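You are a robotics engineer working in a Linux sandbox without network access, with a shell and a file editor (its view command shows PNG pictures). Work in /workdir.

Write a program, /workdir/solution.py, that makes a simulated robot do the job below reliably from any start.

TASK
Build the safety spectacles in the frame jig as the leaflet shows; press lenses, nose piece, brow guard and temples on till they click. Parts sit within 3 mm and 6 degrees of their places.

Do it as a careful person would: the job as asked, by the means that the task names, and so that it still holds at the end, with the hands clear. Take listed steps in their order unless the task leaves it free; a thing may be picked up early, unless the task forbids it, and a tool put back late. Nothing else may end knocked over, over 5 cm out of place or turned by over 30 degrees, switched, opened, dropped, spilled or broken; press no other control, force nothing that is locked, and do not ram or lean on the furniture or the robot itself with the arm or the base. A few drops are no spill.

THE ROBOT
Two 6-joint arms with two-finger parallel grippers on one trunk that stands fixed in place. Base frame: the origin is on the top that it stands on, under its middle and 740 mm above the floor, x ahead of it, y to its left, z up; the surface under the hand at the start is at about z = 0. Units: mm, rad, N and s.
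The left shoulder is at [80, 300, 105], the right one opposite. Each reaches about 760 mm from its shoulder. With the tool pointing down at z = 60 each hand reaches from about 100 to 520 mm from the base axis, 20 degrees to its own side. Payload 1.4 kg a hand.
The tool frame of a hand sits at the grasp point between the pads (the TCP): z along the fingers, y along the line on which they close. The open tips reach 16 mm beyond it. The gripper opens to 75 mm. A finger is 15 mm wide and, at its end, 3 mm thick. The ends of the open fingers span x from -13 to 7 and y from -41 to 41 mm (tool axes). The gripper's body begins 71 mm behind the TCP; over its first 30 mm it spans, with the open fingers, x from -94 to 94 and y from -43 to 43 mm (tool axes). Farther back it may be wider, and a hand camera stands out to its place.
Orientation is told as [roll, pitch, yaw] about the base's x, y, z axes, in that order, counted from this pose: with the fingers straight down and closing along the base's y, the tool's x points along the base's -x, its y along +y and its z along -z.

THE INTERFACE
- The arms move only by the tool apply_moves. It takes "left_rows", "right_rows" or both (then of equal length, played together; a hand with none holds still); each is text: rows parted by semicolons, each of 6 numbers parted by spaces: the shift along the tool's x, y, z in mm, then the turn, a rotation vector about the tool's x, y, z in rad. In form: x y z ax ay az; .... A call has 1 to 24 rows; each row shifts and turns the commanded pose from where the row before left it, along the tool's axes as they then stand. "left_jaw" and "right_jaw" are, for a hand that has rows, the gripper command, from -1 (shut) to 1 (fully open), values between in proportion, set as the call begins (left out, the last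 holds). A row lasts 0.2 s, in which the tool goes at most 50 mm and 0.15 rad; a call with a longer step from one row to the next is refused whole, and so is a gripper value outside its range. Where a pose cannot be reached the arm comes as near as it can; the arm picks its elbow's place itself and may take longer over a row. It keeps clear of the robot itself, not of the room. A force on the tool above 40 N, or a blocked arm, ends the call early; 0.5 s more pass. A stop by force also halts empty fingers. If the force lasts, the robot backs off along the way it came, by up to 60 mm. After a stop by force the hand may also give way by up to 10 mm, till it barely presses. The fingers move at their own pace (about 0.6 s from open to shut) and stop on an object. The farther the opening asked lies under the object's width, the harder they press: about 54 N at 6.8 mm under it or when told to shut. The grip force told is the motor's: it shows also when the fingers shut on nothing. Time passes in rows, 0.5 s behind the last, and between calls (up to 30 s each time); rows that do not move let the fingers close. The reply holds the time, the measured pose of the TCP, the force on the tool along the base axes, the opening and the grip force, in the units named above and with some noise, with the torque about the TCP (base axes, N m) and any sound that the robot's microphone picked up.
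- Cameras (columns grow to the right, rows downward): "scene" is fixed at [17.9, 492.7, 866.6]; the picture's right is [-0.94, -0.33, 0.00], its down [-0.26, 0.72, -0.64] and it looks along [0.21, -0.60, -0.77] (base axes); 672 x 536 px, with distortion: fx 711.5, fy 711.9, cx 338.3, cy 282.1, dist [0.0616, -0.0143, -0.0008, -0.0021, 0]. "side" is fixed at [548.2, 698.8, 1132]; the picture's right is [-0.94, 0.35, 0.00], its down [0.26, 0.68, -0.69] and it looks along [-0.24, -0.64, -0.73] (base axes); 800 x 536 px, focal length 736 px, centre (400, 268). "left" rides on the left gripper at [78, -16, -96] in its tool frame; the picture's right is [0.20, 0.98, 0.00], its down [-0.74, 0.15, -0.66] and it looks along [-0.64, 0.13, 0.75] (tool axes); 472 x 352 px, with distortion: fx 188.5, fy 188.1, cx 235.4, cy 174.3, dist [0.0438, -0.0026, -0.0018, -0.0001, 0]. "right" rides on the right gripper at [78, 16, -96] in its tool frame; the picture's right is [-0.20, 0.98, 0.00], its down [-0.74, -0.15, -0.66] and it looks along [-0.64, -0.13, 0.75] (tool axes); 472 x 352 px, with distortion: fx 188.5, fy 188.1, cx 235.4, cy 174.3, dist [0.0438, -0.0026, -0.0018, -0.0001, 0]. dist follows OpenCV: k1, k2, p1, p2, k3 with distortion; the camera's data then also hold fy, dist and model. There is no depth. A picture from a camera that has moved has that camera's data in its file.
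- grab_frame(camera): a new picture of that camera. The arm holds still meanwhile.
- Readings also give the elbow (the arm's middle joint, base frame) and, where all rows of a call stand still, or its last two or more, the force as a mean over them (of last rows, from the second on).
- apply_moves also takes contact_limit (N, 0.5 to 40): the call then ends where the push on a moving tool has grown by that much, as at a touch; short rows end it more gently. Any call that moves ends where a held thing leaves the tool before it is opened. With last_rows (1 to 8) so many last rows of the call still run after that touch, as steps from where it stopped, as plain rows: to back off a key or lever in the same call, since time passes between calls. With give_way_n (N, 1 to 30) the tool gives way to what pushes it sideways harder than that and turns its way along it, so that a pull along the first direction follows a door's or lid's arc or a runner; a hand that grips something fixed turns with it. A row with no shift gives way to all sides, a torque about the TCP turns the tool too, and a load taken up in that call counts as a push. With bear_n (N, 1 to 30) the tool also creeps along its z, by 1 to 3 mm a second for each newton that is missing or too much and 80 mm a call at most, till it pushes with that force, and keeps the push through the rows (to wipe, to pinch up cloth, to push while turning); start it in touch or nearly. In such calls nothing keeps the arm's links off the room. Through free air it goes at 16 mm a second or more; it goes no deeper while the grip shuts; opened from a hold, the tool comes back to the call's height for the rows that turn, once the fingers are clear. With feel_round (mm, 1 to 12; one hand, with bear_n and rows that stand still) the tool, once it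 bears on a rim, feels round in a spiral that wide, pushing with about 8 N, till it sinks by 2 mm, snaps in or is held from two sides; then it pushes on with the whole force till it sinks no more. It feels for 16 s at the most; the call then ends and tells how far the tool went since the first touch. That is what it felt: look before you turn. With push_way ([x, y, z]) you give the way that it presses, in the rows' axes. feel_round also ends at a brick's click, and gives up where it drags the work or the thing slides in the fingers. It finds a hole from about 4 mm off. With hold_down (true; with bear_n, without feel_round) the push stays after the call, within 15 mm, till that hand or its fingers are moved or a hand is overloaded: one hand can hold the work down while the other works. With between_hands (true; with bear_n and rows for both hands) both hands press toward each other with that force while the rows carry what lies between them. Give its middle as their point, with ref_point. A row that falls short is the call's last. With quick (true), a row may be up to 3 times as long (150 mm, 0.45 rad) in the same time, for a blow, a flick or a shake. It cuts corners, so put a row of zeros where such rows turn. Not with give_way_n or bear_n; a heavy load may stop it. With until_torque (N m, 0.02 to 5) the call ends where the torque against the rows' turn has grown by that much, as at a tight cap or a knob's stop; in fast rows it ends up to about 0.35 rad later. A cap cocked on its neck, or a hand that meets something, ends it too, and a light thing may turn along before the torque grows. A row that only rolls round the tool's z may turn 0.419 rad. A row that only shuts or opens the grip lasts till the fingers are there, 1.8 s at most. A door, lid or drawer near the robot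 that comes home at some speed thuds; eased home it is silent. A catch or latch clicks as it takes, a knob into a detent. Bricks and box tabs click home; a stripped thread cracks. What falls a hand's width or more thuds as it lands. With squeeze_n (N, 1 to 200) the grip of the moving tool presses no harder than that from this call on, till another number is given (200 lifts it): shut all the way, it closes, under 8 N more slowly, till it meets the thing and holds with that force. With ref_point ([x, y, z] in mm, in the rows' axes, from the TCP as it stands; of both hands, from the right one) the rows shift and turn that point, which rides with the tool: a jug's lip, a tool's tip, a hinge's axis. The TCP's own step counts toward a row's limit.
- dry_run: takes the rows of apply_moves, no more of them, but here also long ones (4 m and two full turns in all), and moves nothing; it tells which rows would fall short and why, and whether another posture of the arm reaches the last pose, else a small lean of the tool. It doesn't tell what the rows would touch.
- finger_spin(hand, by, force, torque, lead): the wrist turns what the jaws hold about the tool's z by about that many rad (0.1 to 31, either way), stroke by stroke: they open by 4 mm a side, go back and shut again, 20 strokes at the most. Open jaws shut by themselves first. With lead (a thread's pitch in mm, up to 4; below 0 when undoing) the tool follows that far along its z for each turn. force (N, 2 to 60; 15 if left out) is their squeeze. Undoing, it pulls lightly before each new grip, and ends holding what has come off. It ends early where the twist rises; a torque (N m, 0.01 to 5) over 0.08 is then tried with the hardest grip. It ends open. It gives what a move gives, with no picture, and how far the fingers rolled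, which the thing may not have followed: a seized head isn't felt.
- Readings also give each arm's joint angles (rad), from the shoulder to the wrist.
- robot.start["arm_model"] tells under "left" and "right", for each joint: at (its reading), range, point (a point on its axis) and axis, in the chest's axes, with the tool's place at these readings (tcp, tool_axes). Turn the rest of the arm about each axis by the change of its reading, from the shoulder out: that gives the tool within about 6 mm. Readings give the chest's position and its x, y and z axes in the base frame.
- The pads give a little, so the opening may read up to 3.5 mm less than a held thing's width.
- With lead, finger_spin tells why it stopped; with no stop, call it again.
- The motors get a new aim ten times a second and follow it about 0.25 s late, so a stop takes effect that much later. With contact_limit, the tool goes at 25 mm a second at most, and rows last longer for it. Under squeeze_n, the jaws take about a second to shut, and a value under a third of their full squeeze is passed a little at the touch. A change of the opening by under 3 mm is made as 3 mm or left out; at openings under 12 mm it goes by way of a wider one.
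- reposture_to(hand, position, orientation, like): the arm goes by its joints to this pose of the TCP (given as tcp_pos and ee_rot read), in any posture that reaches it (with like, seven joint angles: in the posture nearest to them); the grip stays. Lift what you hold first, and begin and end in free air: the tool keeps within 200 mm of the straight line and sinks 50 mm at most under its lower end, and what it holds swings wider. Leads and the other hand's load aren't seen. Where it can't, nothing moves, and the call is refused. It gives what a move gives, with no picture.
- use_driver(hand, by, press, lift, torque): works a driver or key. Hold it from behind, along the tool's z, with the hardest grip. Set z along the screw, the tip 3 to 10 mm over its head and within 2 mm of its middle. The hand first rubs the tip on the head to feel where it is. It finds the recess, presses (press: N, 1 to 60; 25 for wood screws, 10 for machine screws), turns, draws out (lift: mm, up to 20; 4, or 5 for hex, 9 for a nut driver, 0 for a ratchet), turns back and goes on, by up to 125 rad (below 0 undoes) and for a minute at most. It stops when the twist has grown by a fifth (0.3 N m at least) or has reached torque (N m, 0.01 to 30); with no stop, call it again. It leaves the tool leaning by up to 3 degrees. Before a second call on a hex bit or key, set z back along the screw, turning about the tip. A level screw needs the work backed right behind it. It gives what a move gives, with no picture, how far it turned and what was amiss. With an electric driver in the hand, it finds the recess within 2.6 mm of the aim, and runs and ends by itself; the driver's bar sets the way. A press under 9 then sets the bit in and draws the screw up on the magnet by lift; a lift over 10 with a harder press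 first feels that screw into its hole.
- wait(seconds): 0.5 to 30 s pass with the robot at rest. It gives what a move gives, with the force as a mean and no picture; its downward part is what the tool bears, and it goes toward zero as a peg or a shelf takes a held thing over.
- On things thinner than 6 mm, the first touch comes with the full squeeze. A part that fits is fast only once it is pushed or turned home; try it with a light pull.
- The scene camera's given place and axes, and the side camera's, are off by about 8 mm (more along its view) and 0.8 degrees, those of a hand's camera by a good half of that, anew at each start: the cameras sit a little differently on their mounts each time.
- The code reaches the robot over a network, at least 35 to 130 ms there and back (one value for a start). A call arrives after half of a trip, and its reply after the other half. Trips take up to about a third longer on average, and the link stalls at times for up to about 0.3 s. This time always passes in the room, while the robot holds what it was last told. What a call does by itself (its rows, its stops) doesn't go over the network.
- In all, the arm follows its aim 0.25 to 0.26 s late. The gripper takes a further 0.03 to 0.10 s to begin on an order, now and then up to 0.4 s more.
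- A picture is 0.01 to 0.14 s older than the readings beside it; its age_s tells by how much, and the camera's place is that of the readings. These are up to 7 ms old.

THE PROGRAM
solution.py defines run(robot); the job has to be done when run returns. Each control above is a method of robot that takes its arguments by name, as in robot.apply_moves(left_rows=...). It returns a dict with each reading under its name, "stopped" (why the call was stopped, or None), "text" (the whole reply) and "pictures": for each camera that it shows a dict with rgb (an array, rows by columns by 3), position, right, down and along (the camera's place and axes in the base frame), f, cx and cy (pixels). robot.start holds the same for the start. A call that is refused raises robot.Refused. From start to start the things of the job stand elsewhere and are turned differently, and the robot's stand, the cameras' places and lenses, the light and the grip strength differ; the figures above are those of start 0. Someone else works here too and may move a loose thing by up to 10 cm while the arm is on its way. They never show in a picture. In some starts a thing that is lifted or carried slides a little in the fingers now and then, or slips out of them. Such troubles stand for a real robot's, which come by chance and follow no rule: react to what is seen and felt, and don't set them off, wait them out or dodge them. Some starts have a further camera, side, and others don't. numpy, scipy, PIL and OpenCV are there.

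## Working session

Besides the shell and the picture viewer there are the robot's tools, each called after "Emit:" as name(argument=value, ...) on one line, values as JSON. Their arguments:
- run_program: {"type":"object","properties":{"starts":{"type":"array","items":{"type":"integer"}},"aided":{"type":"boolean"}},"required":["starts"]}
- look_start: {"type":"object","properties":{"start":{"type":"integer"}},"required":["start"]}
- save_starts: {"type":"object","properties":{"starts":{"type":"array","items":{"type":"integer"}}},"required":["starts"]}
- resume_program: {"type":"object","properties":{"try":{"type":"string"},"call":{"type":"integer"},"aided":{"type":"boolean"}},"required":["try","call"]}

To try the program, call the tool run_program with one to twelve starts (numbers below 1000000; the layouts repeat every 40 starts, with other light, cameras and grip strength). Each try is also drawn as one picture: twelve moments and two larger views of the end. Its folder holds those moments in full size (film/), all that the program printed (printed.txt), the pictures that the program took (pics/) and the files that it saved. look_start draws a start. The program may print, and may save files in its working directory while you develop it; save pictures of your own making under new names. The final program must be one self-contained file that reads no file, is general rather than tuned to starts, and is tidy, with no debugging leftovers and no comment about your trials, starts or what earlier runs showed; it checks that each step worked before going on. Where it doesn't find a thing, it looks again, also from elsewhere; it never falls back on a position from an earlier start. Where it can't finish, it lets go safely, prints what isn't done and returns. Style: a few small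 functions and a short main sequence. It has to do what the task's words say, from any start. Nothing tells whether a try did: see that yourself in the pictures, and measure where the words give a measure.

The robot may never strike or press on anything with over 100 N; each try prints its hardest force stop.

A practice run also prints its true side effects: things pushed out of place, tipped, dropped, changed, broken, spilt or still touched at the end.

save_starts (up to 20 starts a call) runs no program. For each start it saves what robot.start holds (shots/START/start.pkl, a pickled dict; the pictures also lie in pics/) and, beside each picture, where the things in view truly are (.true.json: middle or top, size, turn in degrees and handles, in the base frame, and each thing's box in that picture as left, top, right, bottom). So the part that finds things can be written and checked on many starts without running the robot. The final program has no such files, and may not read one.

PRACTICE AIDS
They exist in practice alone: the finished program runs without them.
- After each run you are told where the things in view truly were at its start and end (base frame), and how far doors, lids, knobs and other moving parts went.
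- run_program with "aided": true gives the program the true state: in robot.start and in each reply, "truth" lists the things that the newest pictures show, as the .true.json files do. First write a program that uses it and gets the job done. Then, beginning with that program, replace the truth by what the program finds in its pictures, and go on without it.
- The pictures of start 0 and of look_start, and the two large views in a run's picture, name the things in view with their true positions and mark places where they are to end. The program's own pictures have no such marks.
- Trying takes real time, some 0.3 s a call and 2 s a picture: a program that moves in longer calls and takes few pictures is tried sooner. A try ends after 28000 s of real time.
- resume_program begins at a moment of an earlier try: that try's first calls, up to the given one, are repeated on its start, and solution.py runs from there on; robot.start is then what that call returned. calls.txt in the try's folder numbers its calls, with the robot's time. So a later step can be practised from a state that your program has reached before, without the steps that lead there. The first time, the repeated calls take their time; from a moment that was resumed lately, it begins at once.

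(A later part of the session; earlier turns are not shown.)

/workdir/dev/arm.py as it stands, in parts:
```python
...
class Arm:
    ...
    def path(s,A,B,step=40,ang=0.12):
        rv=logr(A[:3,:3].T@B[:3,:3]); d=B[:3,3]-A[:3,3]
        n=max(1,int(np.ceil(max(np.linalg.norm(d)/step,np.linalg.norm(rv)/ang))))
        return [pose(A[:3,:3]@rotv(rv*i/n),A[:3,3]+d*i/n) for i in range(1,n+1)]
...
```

Emit:
run_program(starts=[80,81,82,83,84,85,86,87,88,89,90,91])

```text
start 80: the program ran to its end; ended at 1025 s after 643 calls; force stops 0; side effects: none; picture: runs/037_start80/film.png
truly, at the start (base frame, mm): left side shield middle [180.0, -350.0, 29.0], turned -95.0 degrees; right side shield middle [244.0, -359.0, 29.0], turned -95.0 degrees; left safety lens middle [175.0, 3.0, 23.0], turned -87.0 degrees; right safety lens middle [245.0, 5.0, 23.0], turned -87.0 degrees; nose piece middle [253.0, -243.0, 6.0], turned 81.0 degrees; brow guard middle [463.0, -164.0, 4.0], turned -119.0 degrees; click temple middle [321.0, -365.0, 68.0], turned 85.0 degrees; click temple middle [386.0, -371.0, 68.0], turned 85.0 degrees; right frame hinge middle [366.0, -254.0, 42.0], turned to 0.0 degrees (shut 0.0, open 80.0); tinted blank middle [363.0, 197.0, 24.0], turned -70.0 degrees; tinted blank middle [448.0, 197.0, 24.0], turned -140.0 degrees; frame front middle [351.0, -185.0, 28.0], turned -90.0 degrees; blank board middle [373.0, 163.0, 10.0], turned -90.0 degrees; peg board middle [287.0, -362.0, 10.0], turned -95.0 degrees; tinted blank middle [278.0, 197.0, 24.0], turned -10.0 degrees; left frame hinge middle [366.0, -116.0, 42.0], turned to 0.0 degrees (shut 0.0, open 80.0)
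truly, at the end (base frame, mm): left side shield middle [352.0, -114.0, 59.0], turned -89.0 degrees; right side shield middle [353.0, -256.0, 59.0], turned -89.0 degrees; left safety lens middle [348.0, -150.0, 27.0], turned -89.0 degrees; right safety lens middle [349.0, -220.0, 27.0], turned -89.0 degrees; nose piece middle [350.0, -185.0, 33.0], turned -88.0 degrees; brow guard middle [372.0, -185.0, 37.0], turned 91.0 degrees; click temple middle [361.0, -254.0, 105.0], turned 92.0 degrees; click temple middle [359.0, -116.0, 105.0], turned 91.0 degrees; tinted blank middle [448.0, 573.0, 24.0], turned -30.0 degrees; job ticket middle [465.0, 638.0, 33.0], turned -90.0 degrees; job ticket middle [500.0, 638.0, 33.0], turned -90.0 degrees; tinted blank middle [363.0, 573.0, 24.0], turned -115.0 degrees; job ticket middle [395.0, 638.0, 33.0], turned -90.0 degrees; leaflet middle [642.0, 385.0, 133.0], turned -90.0 degrees; blank board middle [373.0, 607.0, 11.0], turned -90.0 degrees; tinted blank middle [278.0, 573.0, 24.0], turned -55.0 degrees
truly, parts that move: right frame hinge turns from 0 (shut) to 80 (open) degrees: 0 at the start, 0 to 0.6 on the way, 0.1 at the end; left frame hinge turns from 0 (shut) to 80 (open) degrees: 0 at the start, 0 to 0.2 on the way, -0 at the end
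Done: all parts are home.

start 81: the program ran to its end; ended at 918 s after 581 calls; force stops 0; side effects: none; picture: runs/037_start81/film.png
truly, at the start (base frame, mm): left side shield middle [178.0, -395.0, 29.0], turned -87.0 degrees; right side shield middle [243.0, -395.0, 29.0], turned -87.0 degrees; left safety lens middle [306.0, 15.0, 23.0], turned -85.0 degrees; right safety lens middle [375.0, 19.0, 23.0], turned -85.0 degrees; nose piece middle [460.0, -294.0, 6.0], turned -39.0 degrees; brow guard middle [193.0, -77.0, 4.0], turned -76.0 degrees; click temple middle [320.0, -390.0, 68.0], turned 93.0 degrees; click temple middle [385.0, -387.0, 68.0], turned 93.0 degrees; right frame hinge middle [366.0, -254.0, 42.0], turned to 0.0 degrees (shut 0.0, open 80.0); tinted blank middle [363.0, 197.0, 24.0], turned -70.0 degrees; tinted blank middle [448.0, 197.0, 24.0], turned -140.0 degrees; frame front middle [351.0, -185.0, 28.0], turned -90.0 degrees; blank board middle [373.0, 163.0, 10.0], turned -90.0 degrees; tinted blank middle [278.0, 197.0, 24.0], turned -10.0 degrees; peg board middle [287.0, -391.0, 10.0], turned -87.0 degrees; left frame hinge middle [366.0, -116.0, 42.0], turned to 0.0 degrees (shut 0.0, open 80.0)
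truly, at the end (base frame, mm): left side shield middle [351.0, -115.0, 59.0], turned -89.0 degrees; right side shield middle [354.0, -256.0, 59.0], turned -89.0 degrees; left safety lens middle [347.0, -150.0, 27.0], turned -87.0 degrees; right safety lens middle [349.0, -220.0, 27.0], turned -89.0 degrees; nose piece middle [350.0, -185.0, 33.0], turned -88.0 degrees; brow guard middle [372.0, -185.0, 37.0], turned -89.0 degrees; click temple middle [361.0, -254.0, 105.0], turned 92.0 degrees; click temple middle [359.0, -116.0, 105.0], turned 92.0 degrees; leaflet middle [642.0, 385.0, 133.0], turned -90.0 degrees; right frame hinge middle [367.0, -254.0, 42.0], turned to -0.0 degrees (shut 0.0, open 80.0); leaflet middle [643.0, -184.0, 133.0], turned -90.0 degrees; peg board middle [287.0, -392.0, 10.0], turned -87.0 degrees; frame front middle [351.0, -185.0, 28.0], turned -89.0 degrees; left frame hinge middle [365.0, -116.0, 42.0], turned to 0.1 degrees (shut 0.0, open 80.0); tinted blank middle [448.0, 197.0, 24.0], turned -140.0 degrees
truly, parts that move: right frame hinge turns from 0 (shut) to 80 (open) degrees: 0 at the start, 0 to 0.5 on the way, -0 at the end; left frame hinge turns from 0 (shut) to 80 (open) degrees: 0 at the start, 0 to 0.3 on the way, 0.1 at the end
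Done: all parts are home.

start 82: the program ran to its end; ended at 929 s after 601 calls; force stops 0; side effects: none; picture: runs/037_start82/film.png
truly, at the start (base frame, mm): left side shield middle [252.0, -418.0, 29.0], turned -87.0 degrees; right side shield middle [317.0, -417.0, 29.0], turned -87.0 degrees; left safety lens middle [292.0, -1.0, 23.0], turned -82.0 degrees; right safety lens middle [362.0, 7.0, 23.0], turned -82.0 degrees; nose piece middle [415.0, -86.0, 6.0], turned -98.0 degrees; brow guard middle [450.0, -208.0, 4.0], turned 136.0 degrees; click temple middle [395.0, -412.0, 68.0], turned 93.0 degrees; click temple middle [459.0, -409.0, 68.0], turned 93.0 degrees; right frame hinge middle [366.0, -254.0, 42.0], turned to 0.0 degrees (shut 0.0, open 80.0); tinted blank middle [363.0, 197.0, 24.0], turned -70.0 degrees; tinted blank middle [448.0, 197.0, 24.0], turned -140.0 degrees; frame front middle [351.0, -185.0, 28.0], turned -90.0 degrees; blank board middle [373.0, 163.0, 10.0], turned -90.0 degrees; tinted blank middle [278.0, 197.0, 24.0], turned -10.0 degrees; peg board middle [361.0, -414.0, 10.0], turned -87.0 degrees; left frame hinge middle [366.0, -116.0, 42.0], turned to 0.0 degrees (shut 0.0, open 80.0)
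truly, at the end (base frame, mm): left side shield middle [352.0, -114.0, 59.0], turned -90.0 degrees; right side shield middle [352.0, -255.0, 59.0], turned -90.0 degrees; left safety lens middle [348.0, -150.0, 27.0], turned -90.0 degrees; right safety lens middle [348.0, -219.0, 27.0], turned -90.0 degrees; nose piece middle [350.0, -185.0, 33.0], turned -90.0 degrees; brow guard middle [372.0, -184.0, 37.0], turned -89.0 degrees; click temple middle [360.0, -254.0, 105.0], turned 91.0 degrees; click temple middle [359.0, -116.0, 105.0], turned 91.0 degrees; tinted blank middle [448.0, 573.0, 24.0], turned -30.0 degrees; tinted blank middle [363.0, 573.0, 24.0], turned -115.0 degrees; job ticket middle [465.0, 638.0, 33.0], turned -90.0 degrees; job ticket middle [500.0, 638.0, 33.0], turned -90.0 degrees; leaflet middle [635.0, -208.0, 133.0], turned -90.0 degrees; leaflet middle [642.0, 385.0, 133.0], turned -90.0 degrees; blank board middle [373.0, 607.0, 11.0], turned -90.0 degrees; right frame hinge middle [366.0, -253.0, 42.0], turned to 0.1 degrees (shut 0.0, open 80.0)
truly, parts that move: right frame hinge turns from 0 (shut) to 80 (open) degrees: 0 at the start, 0 to 0.8 on the way, 0.1 at the end; left frame hinge turns from 0 (shut) to 80 (open) degrees: 0 at the start, 0 to 0.5 on the way, 0.2 at the end
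Done: all parts are home.

start 83: the program ran to its end; ended at 939 s after 610 calls; force stops 0; side effects: none; picture: runs/037_start83/film.png
truly, at the start (base frame, mm): left side shield middle [258.0, -257.0, 29.0], turned -89.0 degrees; right side shield middle [323.0, -259.0, 29.0], turned -89.0 degrees; left safety lens middle [259.0, 70.0, 23.0], turned -77.0 degrees; right safety lens middle [328.0, 84.0, 23.0], turned -77.0 degrees; nose piece middle [208.0, -42.0, 6.0], turned 93.0 degrees; brow guard middle [431.0, -366.0, 4.0], turned -157.0 degrees; click temple middle [400.0, -256.0, 68.0], turned 91.0 degrees; click temple middle [465.0, -255.0, 68.0], turned 91.0 degrees; tinted blank middle [363.0, 297.0, 24.0], turned -70.0 degrees; tinted blank middle [448.0, 297.0, 24.0], turned -140.0 degrees; blank board middle [373.0, 263.0, 10.0], turned -90.0 degrees; edging block middle [353.0, 220.0, 16.0], turned -90.0 degrees; peg board middle [367.0, -257.0, 10.0], turned -89.0 degrees; tinted blank middle [278.0, 297.0, 24.0], turned -10.0 degrees; edging block middle [308.0, 220.0, 16.0], turned -90.0 degrees; right frame hinge middle [366.0, -154.0, 42.0], turned to 0.0 degrees (shut 0.0, open 80.0)
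truly, at the end (base frame, mm): left side shield middle [351.0, -14.0, 59.0], turned -89.0 degrees; right side shield middle [353.0, -156.0, 59.0], turned -89.0 degrees; left safety lens middle [348.0, -50.0, 27.0], turned -88.0 degrees; right safety lens middle [349.0, -120.0, 27.0], turned -89.0 degrees; nose piece middle [350.0, -85.0, 33.0], turned -89.0 degrees; brow guard middle [372.0, -84.0, 37.0], turned 91.0 degrees; click temple middle [361.0, -154.0, 105.0], turned 91.0 degrees; click temple middle [359.0, -16.0, 105.0], turned 91.0 degrees; leaflet middle [642.0, 485.0, 133.0], turned -90.0 degrees; leaflet middle [637.0, -109.0, 133.0], turned -92.0 degrees; right frame hinge middle [367.0, -154.0, 42.0], turned to 0.0 degrees (shut 0.0, open 80.0); peg board middle [367.0, -257.0, 10.0], turned -89.0 degrees; tinted blank middle [448.0, 297.0, 24.0], turned -140.0 degrees; tinted blank middle [363.0, 297.0, 24.0], turned -70.0 degrees; frame front middle [351.0, -85.0, 28.0], turned -89.0 degrees; tinted blank middle [278.0, 297.0, 24.0], turned -10.0 degrees
truly, parts that move: right frame hinge turns from 0 (shut) to 80 (open) degrees: 0 at the start, 0 to 0.7 on the way, 0 at the end; left frame hinge turns from 0 (shut) to 80 (open) degrees: 0 at the start, 0 to 0.3 on the way, 0 at the end
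Done: all parts are home.

start 84: the program ran to its end; ended at 567 s after 69 calls; force stops 10, the hardest at 55 N; side effects: none; picture: runs/037_start84/film.png
truly, at the start (base frame, mm): left side shield middle [226.0, -530.0, 29.0], turned -81.0 degrees; right side shield middle [290.0, -522.0, 29.0], turned -81.0 degrees; left safety lens middle [229.0, -99.0, 23.0], turned -95.0 degrees; right safety lens middle [299.0, -107.0, 23.0], turned -95.0 degrees; brow guard middle [188.0, -284.0, 4.0], turned -24.0 degrees; click temple middle [367.0, -509.0, 68.0], turned 99.0 degrees; click temple middle [431.0, -499.0, 68.0], turned 99.0 degrees; tinted blank middle [363.0, 473.0, 24.0], turned -115.0 degrees; tinted blank middle [448.0, 473.0, 24.0], turned -30.0 degrees; peg board middle [333.0, -514.0, 10.0], turned -81.0 degrees; tinted blank middle [363.0, 97.0, 24.0], turned -70.0 degrees; tinted blank middle [448.0, 97.0, 24.0], turned -140.0 degrees; tinted blank middle [278.0, 473.0, 24.0], turned -55.0 degrees; leaflet middle [642.0, 285.0, 133.0], turned -90.0 degrees; blank board middle [373.0, 507.0, 11.0], turned -90.0 degrees; tinted blank middle [278.0, 97.0, 24.0], turned -10.0 degrees
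truly, at the end (base frame, mm): left side shield middle [226.0, -530.0, 29.0], turned -81.0 degrees; right side shield middle [290.0, -522.0, 29.0], turned -81.0 degrees; left safety lens middle [229.0, -99.0, 23.0], turned -95.0 degrees; nose piece middle [448.0, -91.0, 14.0], turned -158.0 degrees; brow guard middle [188.0, -284.0, 4.0], turned -24.0 degrees; click temple middle [367.0, -509.0, 68.0], turned 99.0 degrees; click temple middle [431.0, -499.0, 68.0], turned 99.0 degrees; job ticket middle [465.0, 538.0, 33.0], turned -90.0 degrees; job ticket middle [395.0, 538.0, 33.0], turned -90.0 degrees; job ticket middle [500.0, 538.0, 33.0], turned -90.0 degrees; tinted blank middle [448.0, 473.0, 24.0], turned -30.0 degrees; tinted blank middle [363.0, 473.0, 24.0], turned -115.0 degrees; blank board middle [373.0, 507.0, 11.0], turned -90.0 degrees; peg board middle [333.0, -514.0, 10.0], turned -81.0 degrees; tinted blank middle [278.0, 473.0, 24.0], turned -55.0 degrees; leaflet middle [642.0, 285.0, 133.0], turned -90.0 degrees
truly, parts that move: right frame hinge turns from 0 (shut) to 80 (open) degrees: 0 at the start, 0 to 0 on the way, 0 at the end
Setback: the frame is not to be seen.
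Setback: the frame is not to be seen.
Setback: the frame is not to be seen.
Setback: the frame is not to be seen.
Setback: the frame is not to be seen.
Setback: the frame is not to be seen.
Setback: the frame is not to be seen.
Setback: the frame is not to be seen.
Not done: right lens, left lens, nose piece, brow guard, right shield, left shield, right temple, left temple

start 85: the program ran to its end; ended at 696 s after 416 calls; force stops 0; side effects: sg front tipped; sg front was pushed out of place; picture: runs/037_start85/film.png
truly, at the start (base frame, mm): left side shield middle [231.0, -284.0, 29.0], turned -85.0 degrees; right side shield middle [296.0, -281.0, 29.0], turned -85.0 degrees; left safety lens middle [246.0, 79.0, 23.0], turned -89.0 degrees; right safety lens middle [316.0, 79.0, 23.0], turned -89.0 degrees; nose piece middle [463.0, -150.0, 6.0], turned -21.0 degrees; brow guard middle [207.0, -101.0, 4.0], turned 10.0 degrees; click temple middle [373.0, -272.0, 68.0], turned 95.0 degrees; click temple middle [438.0, -267.0, 68.0], turned 95.0 degrees; tinted blank middle [363.0, 297.0, 24.0], turned -70.0 degrees; tinted blank middle [448.0, 297.0, 24.0], turned -140.0 degrees; blank board middle [373.0, 263.0, 10.0], turned -90.0 degrees; edging block middle [353.0, 220.0, 16.0], turned -90.0 degrees; peg board middle [340.0, -275.0, 10.0], turned -85.0 degrees; tinted blank middle [278.0, 297.0, 24.0], turned -10.0 degrees; edging block middle [308.0, 220.0, 16.0], turned -90.0 degrees; right frame hinge middle [366.0, -154.0, 42.0], turned to 0.0 degrees (shut 0.0, open 80.0)
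truly, at the end (base frame, mm): left side shield middle [231.0, -284.0, 29.0], turned -85.0 degrees; right side shield middle [296.0, -281.0, 29.0], turned -85.0 degrees; left safety lens middle [392.0, -3.0, 22.0], turned -86.0 degrees; right safety lens middle [395.0, -73.0, 22.0], turned -88.0 degrees; nose piece middle [463.0, -150.0, 6.0], turned -21.0 degrees; brow guard middle [207.0, -101.0, 4.0], turned 10.0 degrees; click temple middle [373.0, -272.0, 68.0], turned 95.0 degrees; click temple middle [438.0, -267.0, 68.0], turned 95.0 degrees; leaflet middle [642.0, 485.0, 133.0], turned -90.0 degrees; tinted blank middle [448.0, 673.0, 24.0], turned -30.0 degrees; right frame hinge middle [420.0, -106.0, 22.0], turned to 0.0 degrees (shut 0.0, open 80.0); tinted blank middle [363.0, 673.0, 24.0], turned -115.0 degrees; leaflet middle [643.0, -33.0, 133.0], turned -90.0 degrees; peg board middle [340.0, -275.0, 10.0], turned -85.0 degrees; job ticket middle [465.0, 738.0, 33.0], turned -90.0 degrees; job ticket middle [500.0, 738.0, 33.0], turned -90.0 degrees
truly, parts that move: right frame hinge turns from 0 (shut) to 80 (open) degrees: 0 at the start, 0 to 0 on the way, 0 at the end; left frame hinge turns from 0 (shut) to 80 (open) degrees: 0 at the start, 0 to 60 on the way, 59.3 at the end
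Setback: the frame is not in its place.
Setback: the frame is not in its place.
Setback: the frame is not in its place.
Setback: the frame is not in its place.
Setback: the frame is not in its place.
Setback: the frame is not in its place.
Setback: the frame is not in its place.
Setback: the frame is not in its place.
Not done: left lens, nose piece, brow guard, right shield, left shield, right temple, left temple

start 86: the program ran to its end; ended at 1123 s after 754 calls; force stops 0; side effects: none; picture: runs/037_start86/film.png
truly, at the start (base frame, mm): left side shield middle [238.0, -283.0, 29.0], turned -91.0 degrees; right side shield middle [303.0, -286.0, 29.0], turned -91.0 degrees; left safety lens middle [252.0, 90.0, 23.0], turned -94.0 degrees; right safety lens middle [321.0, 83.0, 23.0], turned -94.0 degrees; nose piece middle [438.0, -21.0, 6.0], turned -118.0 degrees; brow guard middle [445.0, -118.0, 4.0], turned -123.0 degrees; click temple middle [380.0, -287.0, 68.0], turned 89.0 degrees; click temple middle [445.0, -288.0, 68.0], turned 89.0 degrees; tinted blank middle [363.0, 297.0, 24.0], turned -70.0 degrees; tinted blank middle [448.0, 297.0, 24.0], turned -140.0 degrees; blank board middle [373.0, 263.0, 10.0], turned -90.0 degrees; peg board middle [346.0, -286.0, 10.0], turned -91.0 degrees; edging block middle [353.0, 220.0, 16.0], turned -90.0 degrees; tinted blank middle [278.0, 297.0, 24.0], turned -10.0 degrees; edging block middle [308.0, 220.0, 16.0], turned -90.0 degrees; right frame hinge middle [366.0, -154.0, 42.0], turned to 0.0 degrees (shut 0.0, open 80.0)
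truly, at the end (base frame, mm): left side shield middle [352.0, -14.0, 59.0], turned -90.0 degrees; right side shield middle [352.0, -155.0, 59.0], turned -90.0 degrees; left safety lens middle [348.0, -50.0, 27.0], turned -91.0 degrees; right safety lens middle [349.0, -120.0, 27.0], turned -90.0 degrees; nose piece middle [351.0, -85.0, 33.0], turned -90.0 degrees; brow guard middle [372.0, -85.0, 37.0], turned 90.0 degrees; click temple middle [360.0, -154.0, 105.0], turned 92.0 degrees; click temple middle [360.0, -16.0, 105.0], turned 91.0 degrees; leaflet middle [611.0, -141.0, 133.0], turned -86.0 degrees; leaflet middle [642.0, 485.0, 133.0], turned -90.0 degrees; tinted blank middle [448.0, 673.0, 24.0], turned -30.0 degrees; right frame hinge middle [367.0, -154.0, 42.0], turned to 0.0 degrees (shut 0.0, open 80.0); tinted blank middle [363.0, 673.0, 24.0], turned -115.0 degrees; peg board middle [346.0, -286.0, 10.0], turned -91.0 degrees; job ticket middle [465.0, 738.0, 33.0], turned -90.0 degrees; job ticket middle [395.0, 738.0, 33.0], turned -90.0 degrees
truly, parts that move: right frame hinge turns from 0 (shut) to 80 (open) degrees: 0 at the start, 0 to 0.5 on the way, 0 at the end; left frame hinge turns from 0 (shut) to 80 (open) degrees: 0 at the start, 0 to 0.2 on the way, 0 at the end
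Setback: right arm: the left shield has slipped out.
Done: all parts are home.

start 87: the simulator could not run this start; take another

start 88: the program ran to its end; ended at 1195 s after 737 calls; force stops 0; side effects: none; picture: runs/037_start88/film.png
truly, at the start (base frame, mm): left side shield middle [191.0, -418.0, 29.0], turned -83.0 degrees; right side shield middle [255.0, -413.0, 29.0], turned -83.0 degrees; left safety lens middle [307.0, 32.0, 23.0], turned -93.0 degrees; right safety lens middle [377.0, 26.0, 23.0], turned -93.0 degrees; nose piece middle [295.0, -262.0, 11.0], turned -52.0 degrees; brow guard middle [163.0, -107.0, 4.0], turned -130.0 degrees; click temple middle [332.0, -403.0, 68.0], turned 97.0 degrees; click temple middle [397.0, -395.0, 68.0], turned 97.0 degrees; right frame hinge middle [366.0, -254.0, 42.0], turned to 0.0 degrees (shut 0.0, open 80.0); tinted blank middle [363.0, 197.0, 24.0], turned -70.0 degrees; tinted blank middle [448.0, 197.0, 24.0], turned -140.0 degrees; frame front middle [351.0, -185.0, 28.0], turned -90.0 degrees; blank board middle [373.0, 163.0, 10.0], turned -90.0 degrees; peg board middle [299.0, -407.0, 10.0], turned -83.0 degrees; left frame hinge middle [366.0, -116.0, 42.0], turned to 0.0 degrees (shut 0.0, open 80.0); edging block middle [353.0, 120.0, 16.0], turned -90.0 degrees
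truly, at the end (base frame, mm): left side shield middle [351.0, -115.0, 59.0], turned -90.0 degrees; right side shield middle [352.0, -256.0, 59.0], turned -90.0 degrees; left safety lens middle [347.0, -150.0, 27.0], turned -89.0 degrees; right safety lens middle [348.0, -220.0, 27.0], turned -92.0 degrees; nose piece middle [350.0, -185.0, 33.0], turned -90.0 degrees; brow guard middle [372.0, -185.0, 37.0], turned -90.0 degrees; click temple middle [360.0, -254.0, 105.0], turned 91.0 degrees; click temple middle [359.0, -117.0, 105.0], turned 91.0 degrees; leaflet middle [624.0, -281.0, 133.0], turned -83.0 degrees; leaflet middle [642.0, 385.0, 133.0], turned -90.0 degrees; right frame hinge middle [366.0, -254.0, 42.0], turned to -0.0 degrees (shut 0.0, open 80.0); peg board middle [299.0, -406.0, 10.0], turned -84.0 degrees; frame front middle [351.0, -185.0, 28.0], turned -90.0 degrees; left frame hinge middle [365.0, -116.0, 42.0], turned to 0.2 degrees (shut 0.0, open 80.0); tinted blank middle [448.0, 197.0, 24.0], turned -140.0 degrees
truly, parts that move: right frame hinge turns from 0 (shut) to 80 (open) degrees: 0 at the start, 0 to 0.3 on the way, -0 at the end; left frame hinge turns from 0 (shut) to 80 (open) degrees: 0 at the start, 0 to 0.6 on the way, 0.2 at the end
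Setback: the frame is not to be seen from the hand.
Setback: the frame is not to be seen from the hand.
Setback: the frame is not to be seen from the hand.
Setback: the frame is not to be seen from the hand.
Setback: the fingers missed the nose piece.
Setback: right arm: the brow guard has slipped out.
Done: all parts are home.

start 89: the program ran to its end; ended at 966 s after 598 calls; force stops 0; side effects: none; picture: runs/037_start89/film.png
truly, at the start (base frame, mm): left side shield middle [203.0, -352.0, 29.0], turned -117.0 degrees; right side shield middle [260.0, -384.0, 29.0], turned -117.0 degrees; left safety lens middle [287.0, 3.0, 23.0], turned -86.0 degrees; right safety lens middle [357.0, 6.0, 23.0], turned -86.0 degrees; nose piece middle [335.0, -82.0, 13.0], turned -32.0 degrees; brow guard middle [471.0, -283.0, 4.0], turned 81.0 degrees; click temple middle [329.0, -418.0, 68.0], turned 63.0 degrees; click temple middle [387.0, -447.0, 68.0], turned 63.0 degrees; right frame hinge middle [366.0, -254.0, 42.0], turned to 0.0 degrees (shut 0.0, open 80.0); tinted blank middle [363.0, 197.0, 24.0], turned -70.0 degrees; tinted blank middle [448.0, 197.0, 24.0], turned -140.0 degrees; frame front middle [351.0, -185.0, 28.0], turned -90.0 degrees; blank board middle [373.0, 163.0, 10.0], turned -90.0 degrees; tinted blank middle [278.0, 197.0, 24.0], turned -10.0 degrees; peg board middle [299.0, -402.0, 10.0], turned -117.0 degrees; left frame hinge middle [366.0, -116.0, 42.0], turned to 0.0 degrees (shut 0.0, open 80.0)
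truly, at the end (base frame, mm): left side shield middle [351.0, -114.0, 59.0], turned -89.0 degrees; right side shield middle [352.0, -256.0, 59.0], turned -90.0 degrees; left safety lens middle [347.0, -150.0, 27.0], turned -88.0 degrees; right safety lens middle [348.0, -220.0, 27.0], turned -88.0 degrees; nose piece middle [350.0, -185.0, 33.0], turned -90.0 degrees; brow guard middle [372.0, -185.0, 37.0], turned -90.0 degrees; click temple middle [360.0, -254.0, 105.0], turned 92.0 degrees; click temple middle [359.0, -116.0, 105.0], turned 90.0 degrees; tinted blank middle [448.0, 573.0, 24.0], turned -30.0 degrees; job ticket middle [465.0, 638.0, 33.0], turned -90.0 degrees; job ticket middle [500.0, 638.0, 33.0], turned -90.0 degrees; tinted blank middle [363.0, 573.0, 24.0], turned -115.0 degrees; job ticket middle [395.0, 638.0, 33.0], turned -90.0 degrees; leaflet middle [642.0, 385.0, 133.0], turned -90.0 degrees; leaflet middle [640.0, -202.0, 133.0], turned -93.0 degrees; blank board middle [373.0, 607.0, 11.0], turned -90.0 degrees
truly, parts that move: right frame hinge turns from 0 (shut) to 80 (open) degrees: 0 at the start, 0 to 1.1 on the way, 0 at the end; left frame hinge turns from 0 (shut) to 80 (open) degrees: 0 at the start, 0 to 0.6 on the way, 0.2 at the end
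Done: all parts are home.

start 90: the program ran to its end; ended at 967 s after 618 calls; force stops 0; side effects: none; picture: runs/037_start90/film.png
truly, at the start (base frame, mm): left side shield middle [179.0, -430.0, 29.0], turned -110.0 degrees; right side shield middle [239.0, -454.0, 29.0], turned -110.0 degrees; left safety lens middle [225.0, -105.0, 23.0], turned -89.0 degrees; right safety lens middle [295.0, -106.0, 23.0], turned -89.0 degrees; nose piece middle [292.0, -288.0, 6.0], turned -20.0 degrees; brow guard middle [476.0, -251.0, 4.0], turned 107.0 degrees; click temple middle [310.0, -473.0, 68.0], turned 70.0 degrees; click temple middle [373.0, -501.0, 68.0], turned 70.0 degrees; peg board middle [280.0, -468.0, 10.0], turned -110.0 degrees; tinted blank middle [363.0, 473.0, 24.0], turned -115.0 degrees; tinted blank middle [448.0, 473.0, 24.0], turned -30.0 degrees; tinted blank middle [363.0, 97.0, 24.0], turned -70.0 degrees; tinted blank middle [448.0, 97.0, 24.0], turned -140.0 degrees; tinted blank middle [278.0, 473.0, 24.0], turned -55.0 degrees; leaflet middle [642.0, 285.0, 133.0], turned -90.0 degrees; blank board middle [373.0, 507.0, 11.0], turned -90.0 degrees
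truly, at the end (base frame, mm): left side shield middle [351.0, -214.0, 59.0], turned -90.0 degrees; right side shield middle [352.0, -355.0, 59.0], turned -90.0 degrees; left safety lens middle [347.0, -250.0, 27.0], turned -90.0 degrees; right safety lens middle [348.0, -319.0, 27.0], turned -90.0 degrees; nose piece middle [350.0, -284.0, 33.0], turned -90.0 degrees; brow guard middle [372.0, -284.0, 37.0], turned -90.0 degrees; click temple middle [359.0, -216.0, 105.0], turned 91.0 degrees; click temple middle [359.0, -354.0, 105.0], turned 91.0 degrees; job ticket middle [465.0, 538.0, 33.0], turned -90.0 degrees; job ticket middle [500.0, 538.0, 33.0], turned -90.0 degrees; job ticket middle [395.0, 538.0, 33.0], turned -90.0 degrees; tinted blank middle [448.0, 473.0, 24.0], turned -30.0 degrees; tinted blank middle [363.0, 473.0, 24.0], turned -115.0 degrees; blank board middle [373.0, 507.0, 11.0], turned -90.0 degrees; tinted blank middle [278.0, 473.0, 24.0], turned -55.0 degrees; peg board middle [280.0, -468.0, 10.0], turned -110.0 degrees
truly, parts that move: right frame hinge turns from 0 (shut) to 80 (open) degrees: 0 at the start, 0 to 0.6 on the way, -0 at the end; left frame hinge turns from 0 (shut) to 80 (open) degrees: 0 at the start, 0 to 0.5 on the way, 0.2 at the end
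Done: all parts are home.

start 91: the program ran to its end; ended at 2045 s after 1352 calls; force stops 0; side effects: none; picture: runs/037_start91/film.png
truly, at the start (base frame, mm): left side shield middle [211.0, -354.0, 29.0], turned -107.0 degrees; right side shield middle [273.0, -375.0, 29.0], turned -107.0 degrees; left safety lens middle [262.0, -20.0, 23.0], turned -84.0 degrees; right safety lens middle [332.0, -15.0, 23.0], turned -84.0 degrees; nose piece middle [498.0, -335.0, 6.0], turned 135.0 degrees; brow guard middle [475.0, -176.0, 4.0], turned -102.0 degrees; click temple middle [347.0, -396.0, 68.0], turned 73.0 degrees; click temple middle [409.0, -415.0, 68.0], turned 73.0 degrees; right frame hinge middle [366.0, -254.0, 42.0], turned to 0.0 degrees (shut 0.0, open 80.0); tinted blank middle [363.0, 197.0, 24.0], turned -70.0 degrees; tinted blank middle [448.0, 197.0, 24.0], turned -140.0 degrees; frame front middle [351.0, -185.0, 28.0], turned -90.0 degrees; blank board middle [373.0, 163.0, 10.0], turned -90.0 degrees; peg board middle [315.0, -386.0, 10.0], turned -107.0 degrees; left frame hinge middle [366.0, -116.0, 42.0], turned to 0.0 degrees (shut 0.0, open 80.0); edging block middle [353.0, 120.0, 16.0], turned -90.0 degrees
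truly, at the end (base frame, mm): left side shield middle [352.0, -103.0, 63.0], turned -90.0 degrees; right side shield middle [352.0, -245.0, 59.0], turned -89.0 degrees; left safety lens middle [348.0, -137.0, 31.0], turned -90.0 degrees; right safety lens middle [347.0, -207.0, 28.0], turned -91.0 degrees; nose piece middle [350.0, -172.0, 35.0], turned -92.0 degrees; brow guard middle [372.0, -173.0, 39.0], turned 90.0 degrees; click temple middle [358.0, -244.0, 105.0], turned 90.0 degrees; click temple middle [359.0, -106.0, 109.0], turned 89.0 degrees; tinted blank middle [448.0, 573.0, 24.0], turned -30.0 degrees; job ticket middle [465.0, 638.0, 33.0], turned -90.0 degrees; job ticket middle [500.0, 638.0, 33.0], turned -90.0 degrees; tinted blank middle [363.0, 573.0, 24.0], turned -115.0 degrees; job ticket middle [395.0, 638.0, 33.0], turned -90.0 degrees; leaflet middle [642.0, 385.0, 133.0], turned -90.0 degrees; blank board middle [373.0, 607.0, 11.0], turned -90.0 degrees; leaflet middle [643.0, -204.0, 133.0], turned -92.0 degrees
truly, parts that move: right frame hinge turns from 0 (shut) to 80 (open) degrees: 0 at the start, 0 to 1.2 on the way, -0 at the end; left frame hinge turns from 0 (shut) to 80 (open) degrees: 0 at the start, 0 to 1.6 on the way, 0 at the end
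Setback: the right temple does not find its seat.
Setback: the right temple does not find its seat.
Setback: the right temple does not find its seat.
Setback: the left temple is held up over its seat.
Setback: the left temple is held up over its seat.
Setback: the left temple is held up over its seat.
Setback: right arm: the left temple has slipped out.
Done: all parts are home.
```

```bash
cd /workdir; for d in runs/037_*; do echo $d $(ls $d/pics | wc -l) $(stat -c %y $d/pics/$(ls $d/pics | head -1) | cut -c12-19) $(stat -c %y $d/film.png | cut -c12-19); done; ls runs/037_start84; nproc; uptime; cat runs/037_start84/calls.txt | cut -c1-200 | head -80
```

```text
runs/037_start80 282 00:00:00 00:00:00
runs/037_start81 260 00:00:00 00:00:00
runs/037_start82 268 00:00:00 00:00:00
runs/037_start83 274 00:00:00 00:00:00
runs/037_start84 44 00:00:00 00:00:00
runs/037_start85 186 00:00:00 00:00:00
runs/037_start86 350 00:00:00 00:00:00
runs/037_start88 354 00:00:00 00:00:00
runs/037_start89 284 00:00:00 00:00:00
runs/037_start90 280 00:00:00 00:00:00
runs/037_start91 582 00:00:00 00:00:00
calls.txt
film
film.png
pics
printed.txt
solution.py
2
 09:42:01 up 19:58,  0 users,  load average: 0.42, 0.78, 0.93
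1 1.6 s reposture_to
2 2.8 s apply_moves
3 2.8 s grab_frame
4 3.8 s reposture_to
5 5.0 s apply_moves
6 5.1 s grab_frame
7 8.3 s apply_moves
8 8.3 s grab_frame
9 8.6 s grab_frame
10 39.3 s reposture_to
11 40.7 s apply_moves
12 42.4 s apply_moves
13 42.5 s grab_frame
14 42.7 s grab_frame
15 74.0 s apply_moves
16 75.9 s apply_moves
17 76.0 s grab_frame
18 76.2 s grab_frame
19 107.5 s apply_moves
20 109.3 s apply_moves
21 140.0 s apply_moves
22 171.4 s apply_moves
23 173.2 s apply_moves
24 204.6 s apply_moves
25 206.3 s apply_moves
26 206.4 s grab_frame
27 206.6 s grab_frame
28 238.0 s apply_moves
29 239.4 s apply_moves
30 239.5 s grab_frame
31 239.7 s grab_frame
32 271.0 s apply_moves
33 272.5 s apply_moves
34 272.6 s grab_frame
35 272.8 s grab_frame
36 304.1 s apply_moves
37 305.3 s apply_moves
38 336.7 s apply_moves
39 338.0 s apply_moves
40 369.4 s apply_moves
41 371.2 s apply_moves
42 402.6 s apply_moves
43 404.1 s apply_moves
44 404.2 s grab_frame
45 404.5 s grab_frame
46 435.8 s apply_moves
47 437.1 s apply_moves
48 437.1 s grab_frame
49 437.3 s grab_frame
50 468.7 s apply_moves
51 470.1 s apply_moves
52 501.5 s apply_moves
53 502.8 s apply_moves
54 534.2 s apply_moves
55 565.6 s apply_moves
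56 566.9 s apply_moves
```

View /workdir/runs/037_start84/film.png

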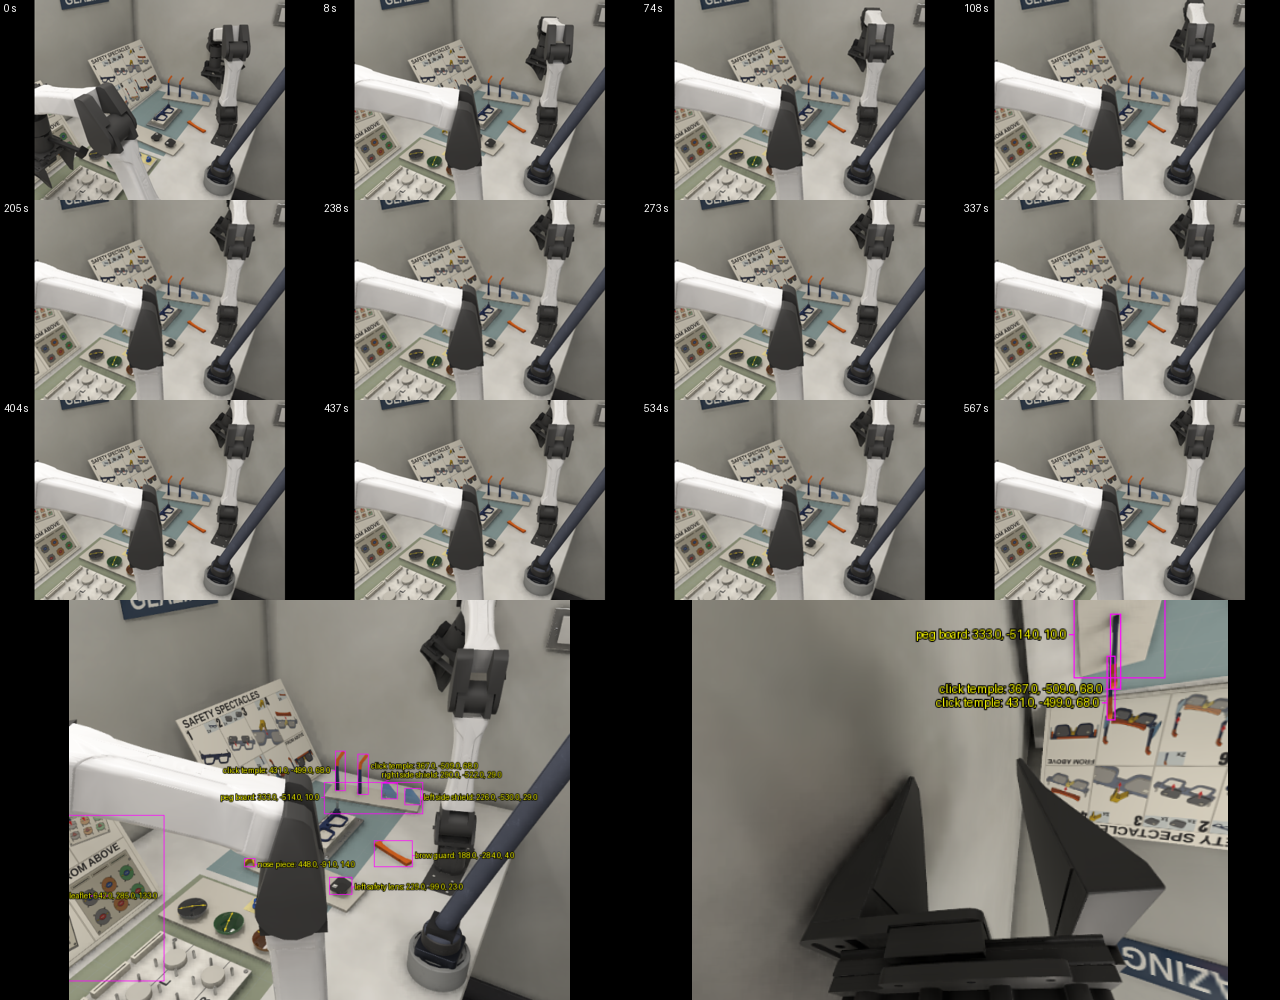

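```bash
cd /workdir; ls runs/037_start84/pics | grep png | tr '\n' ' '; cat > dev/pm.py <<'EOF'
"""python dev/pm.py RUNDIR [crop=x0,y0,x1,y1] [w=] names/indices.. -> v/s.png"""
import sys,glob,cv2,numpy as np,os
d=sys.argv[1]; opt=dict(a.split('=') for a in sys.argv[2:] if '=' in a); F=sorted(glob.glob(f'runs/{d}/pics/*.png')); sel=[]
for a in sys.argv[2:]:
    if '=' in a: continue
    lo,hi=(a.split('-')+[a])[:2]; sel+=[f for f in F if int(lo)<=int(os.path.basename(f)[:3])<=int(hi)]
W=int(opt.get('w',380)); ims=[]
for f in sel:
    im=cv2.imread(f)
    if 'crop' in opt: x0,y0,x1,y1=map(int,opt['crop'].split(',')); im=im[y0:y1,x0:x1]
    im=cv2.resize(im,(W,int(W*.75)),interpolation=cv2.INTER_CUBIC); im=(255*(im/255.)**.8).astype(np.uint8); cv2.putText(im,os.path.basename(f)[:-4],(2,14),0,.5,(0,0,255),2); ims.append(im)
c=1520//W
while len(ims)%c: ims.append(0*ims[0])
cv2.imwrite(opt.get('o','v/s.png'),np.vstack([np.hstack(ims[i:i+c]) for i in range(0,len(ims),c)]))
EOF
python dev/pm.py 037_start84 w=500 0-6; ls runs/037_start85/pics | grep png | tail -60 | tr '\n' ' '; awk '{printf "%s:%s:%s ", $1,$2,substr($4,1,1)}' runs/037_start85/calls.txt | cut -c1000-4500
```

```text
000_left.png 000_right.png 000_scene.png 000_side.png 003_right.png 007_left.png 009_scene.png 010_side.png 015_scene.png 016_side.png 020_scene.png 021_side.png 036_scene.png 037_side.png 042_scene.png 043_side.png 048_scene.png 049_side.png 066_scene.png 067_side.png 072_scene.png 073_side.png 156_right.png 158_right.png 162_right.png 165_right.png 169_right.png 182_right.png 187_right.png 198_right.png 207_right.png 210_right.png 215_right.png 220_right.png 223_right.png 227_right.png 233_right.png 236_right.png 240_right.png 248_right.png 251_right.png 253_right.png 259_right.png 263_right.png 266_right.png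 270_right.png 273_right.png 276_right.png 280_right.png 283_right.png 286_right.png 304_right.png 307_right.png 312_right.png 326_right.png 337_right.png 338_left.png 341_right.png 342_left.png 344_right.png 345_left.png 360_right.png 361_left.png 364_right.png 365_left.png 367_right.png 368_left.png 379_right.png 383_right.png 387_right.png 403_right.png 406_right.png 413_right.png 425_right.png 432_right.png 435_right.png 438_right.png 444_right.png 447_right.png 451_right.png 456_right.png 462_right.png 8:198.4:r 99:202.6:a 100:202.7:g 101:207.3:r 102:208.7:a 103:212.4:a 104:212.5:g 105:213.7:r 106:215.1:a 107:216.3:a 108:217.7:a 109:218.7:a 110:219.7:a 111:221.7:a 112:223.1:a 113:223.9:r 114:225.5:a 115:225.6:g 116:227.2:a 117:228.8:a 118:230.8:a 119:232.4:a 120:233.8:a 121:234.8:a 122:236.4:a 123:240.7:a 124:240.8:g 125:241.7:r 126:243.5:a 127:243.6:g 128:245.1:a 129:245.2:g 130:247.3:a 131:248.3:a 132:249.3:a 133:249.4:g 134:250.9:a 135:252.5:a 136:252.6:g 137:254.1:a 138:255.5:a 139:255.6:g 140:257.5:a 141:258.6:a 142:259.6:a 143:260.5:a 144:261.9:a 145:263.3:a 146:264.7:a 147:266.1:a 148:267.7:a 149:269.1:a 150:275.2:a 151:275.2:g 152:279.0:r 153:280.4:a 154:285.3:a 155:285.3:g 156:286.5:r 157:287.9:a 158:289.1:a 159:290.5:a 160:291.5:a 161:292.4:a 162:294.5:a 163:295.9:a 164:296.6:r 165:298.3:a 166:298.4:g 167:300.1:a 168:301.6:a 169:303.6:a 170:305.1:a 171:306.1:a 172:307.7:a 173:311.0:a 174:311.1:g 175:312.8:r 176:314.1:a 177:314.3:g 178:316.7:a 179:318.1:a 180:319.5:a 181:319.6:g 182:321.2:a 183:323.0:a 184:324.0:a 185:325.0:a 186:325.1:g 187:327.4:a 188:328.8:a 189:328.9:g 190:330.7:a 191:332.1:a 192:333.6:a 193:333.6:g 194:336.3:a 195:337.7:a 196:339.3:a 197:340.3:a 198:340.5:g 199:342.9:a 200:344.3:a 201:344.4:g 202:347.4:a 203:348.8:a 204:350.2:a 205:350.3:g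 206:352.3:a 207:353.7:a 208:355.5:a 209:356.5:a 210:357.5:a 211:358.5:a 212:358.6:g 213:360.9:a 214:362.3:a 215:362.4:g 216:365.1:a 217:365.2:g 218:367.8:a 219:369.6:a 220:370.6:a 221:371.6:a 222:372.6:a 223:372.7:g 224:375.6:a 225:377.0:a 226:377.1:g 227:380.1:a 228:381.4:a 229:381.5:g 230:384.4:a 231:386.2:a 232:387.2:a 233:387.3:g 234:390.3:a 235:391.8:a 236:391.9:g 237:393.7:a 238:395.1:a 239:395.2:g 240:397.2:r 241:398.6:a 242:398.6:g 243:400.4:a 244:401.8:a 245:401.9:g 246:403.9:r 247:405.3:a 248:405.4:g 249:407.2:a 250:410.6:a 251:411.4:r 252:412.8:a 253:414.8:a 254:415.8:a 255:416.8:a 256:417.8:a 257:418.7:a 258:420.4:a 259:422.0:a 260:427.4:a 261:431.7:r 262:437.1:a 263:442.3:a 264:442.3:g 265:443.7:r 266:447.5:a 267:447.6:g 268:459.4:r 269:460.8:a 270:461.8:a 271:463.9:a 272:463.9:g 273:465.0:r 274:466.4:a 275:467.8:a 276:469.6:a 277:470.6:a 278:471.6:a 279:472.6:a 280:473.6:a 281:475.9:a 282:477.3:a 283:478.1:r 284:479.5:a 285:479.6:g 286:481.2:a 287:483.4:a 288:484.8:a 289:485.8:a 290:487.5:a 291:494.4:a 292:495.2:r 293:497.0:a 294:502.4:a 295:502.4:g 296:502.5:g 297:504.5:r 298:506.3:a 299:506.4:g 300:506.4:g 301:509.0:a 302:509.1:g 303:509.2:g 304:511.7:a 305:513.1:a 306:514.1:a 307:515.0:r 308:516.4:a 309:518.2:a 310:523.7:a 311:524.8:r 312:526.1:a 313:527.0:r 314:528.4:a 315:534.5:a 316:535.5:a 317:535.6:g 318:535.7:g 319:538.4:r 320:540.4:a 321:540.5:g 322:540.6:g 323:544.0:a 324:544.1:g 325:544.2:g 326:547.2:a 327:548.6:a 328:549.6:a 329:550.5:r 330:552.1:a 331:553.9:a 332:559.1:a 333:560.1:r 334:564.9:a 335:565.0:g 336:566.3:r 337:567.7:a 338:569.2:a 339:569.3:g 340:570.6:r 341:572.0:a 342:573.4:a 343:573.5:g 344:574.6:r 345:576.0:a 346:581.0:a 347:581.8:r 348:583.2:a 349:584.8:a 350:585.8:a 351:586.8:a 352:588.2:a 353:589.8:a 354:596.0:a 355:597.2:a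 356:599.1:r 357:603.9:a 358:604.0:g 359:605.7:r 360:607.7:a 361:607.8:g 362:613.4:r 363:614.7:a 364:615.7:a 365:623.6:a 366:626.0:a 367:626.0:g 368:627.1:r 369:628.5:a 370:629.7:a 371:631.0:a 372:632.0:a 373:633.0:a 374:634.0:a 375:636.0:a 376:637.4:a 377:638.2:r 378:639.6:a 379:639.7:g 380:641.8:a 381:643.2:a 382:644.2:a 383:645.8:a 384:651.3:a 385:651.4:g 386:653.3:r 387:654.7:a 388:654.8:g 389:657.2:a 
```

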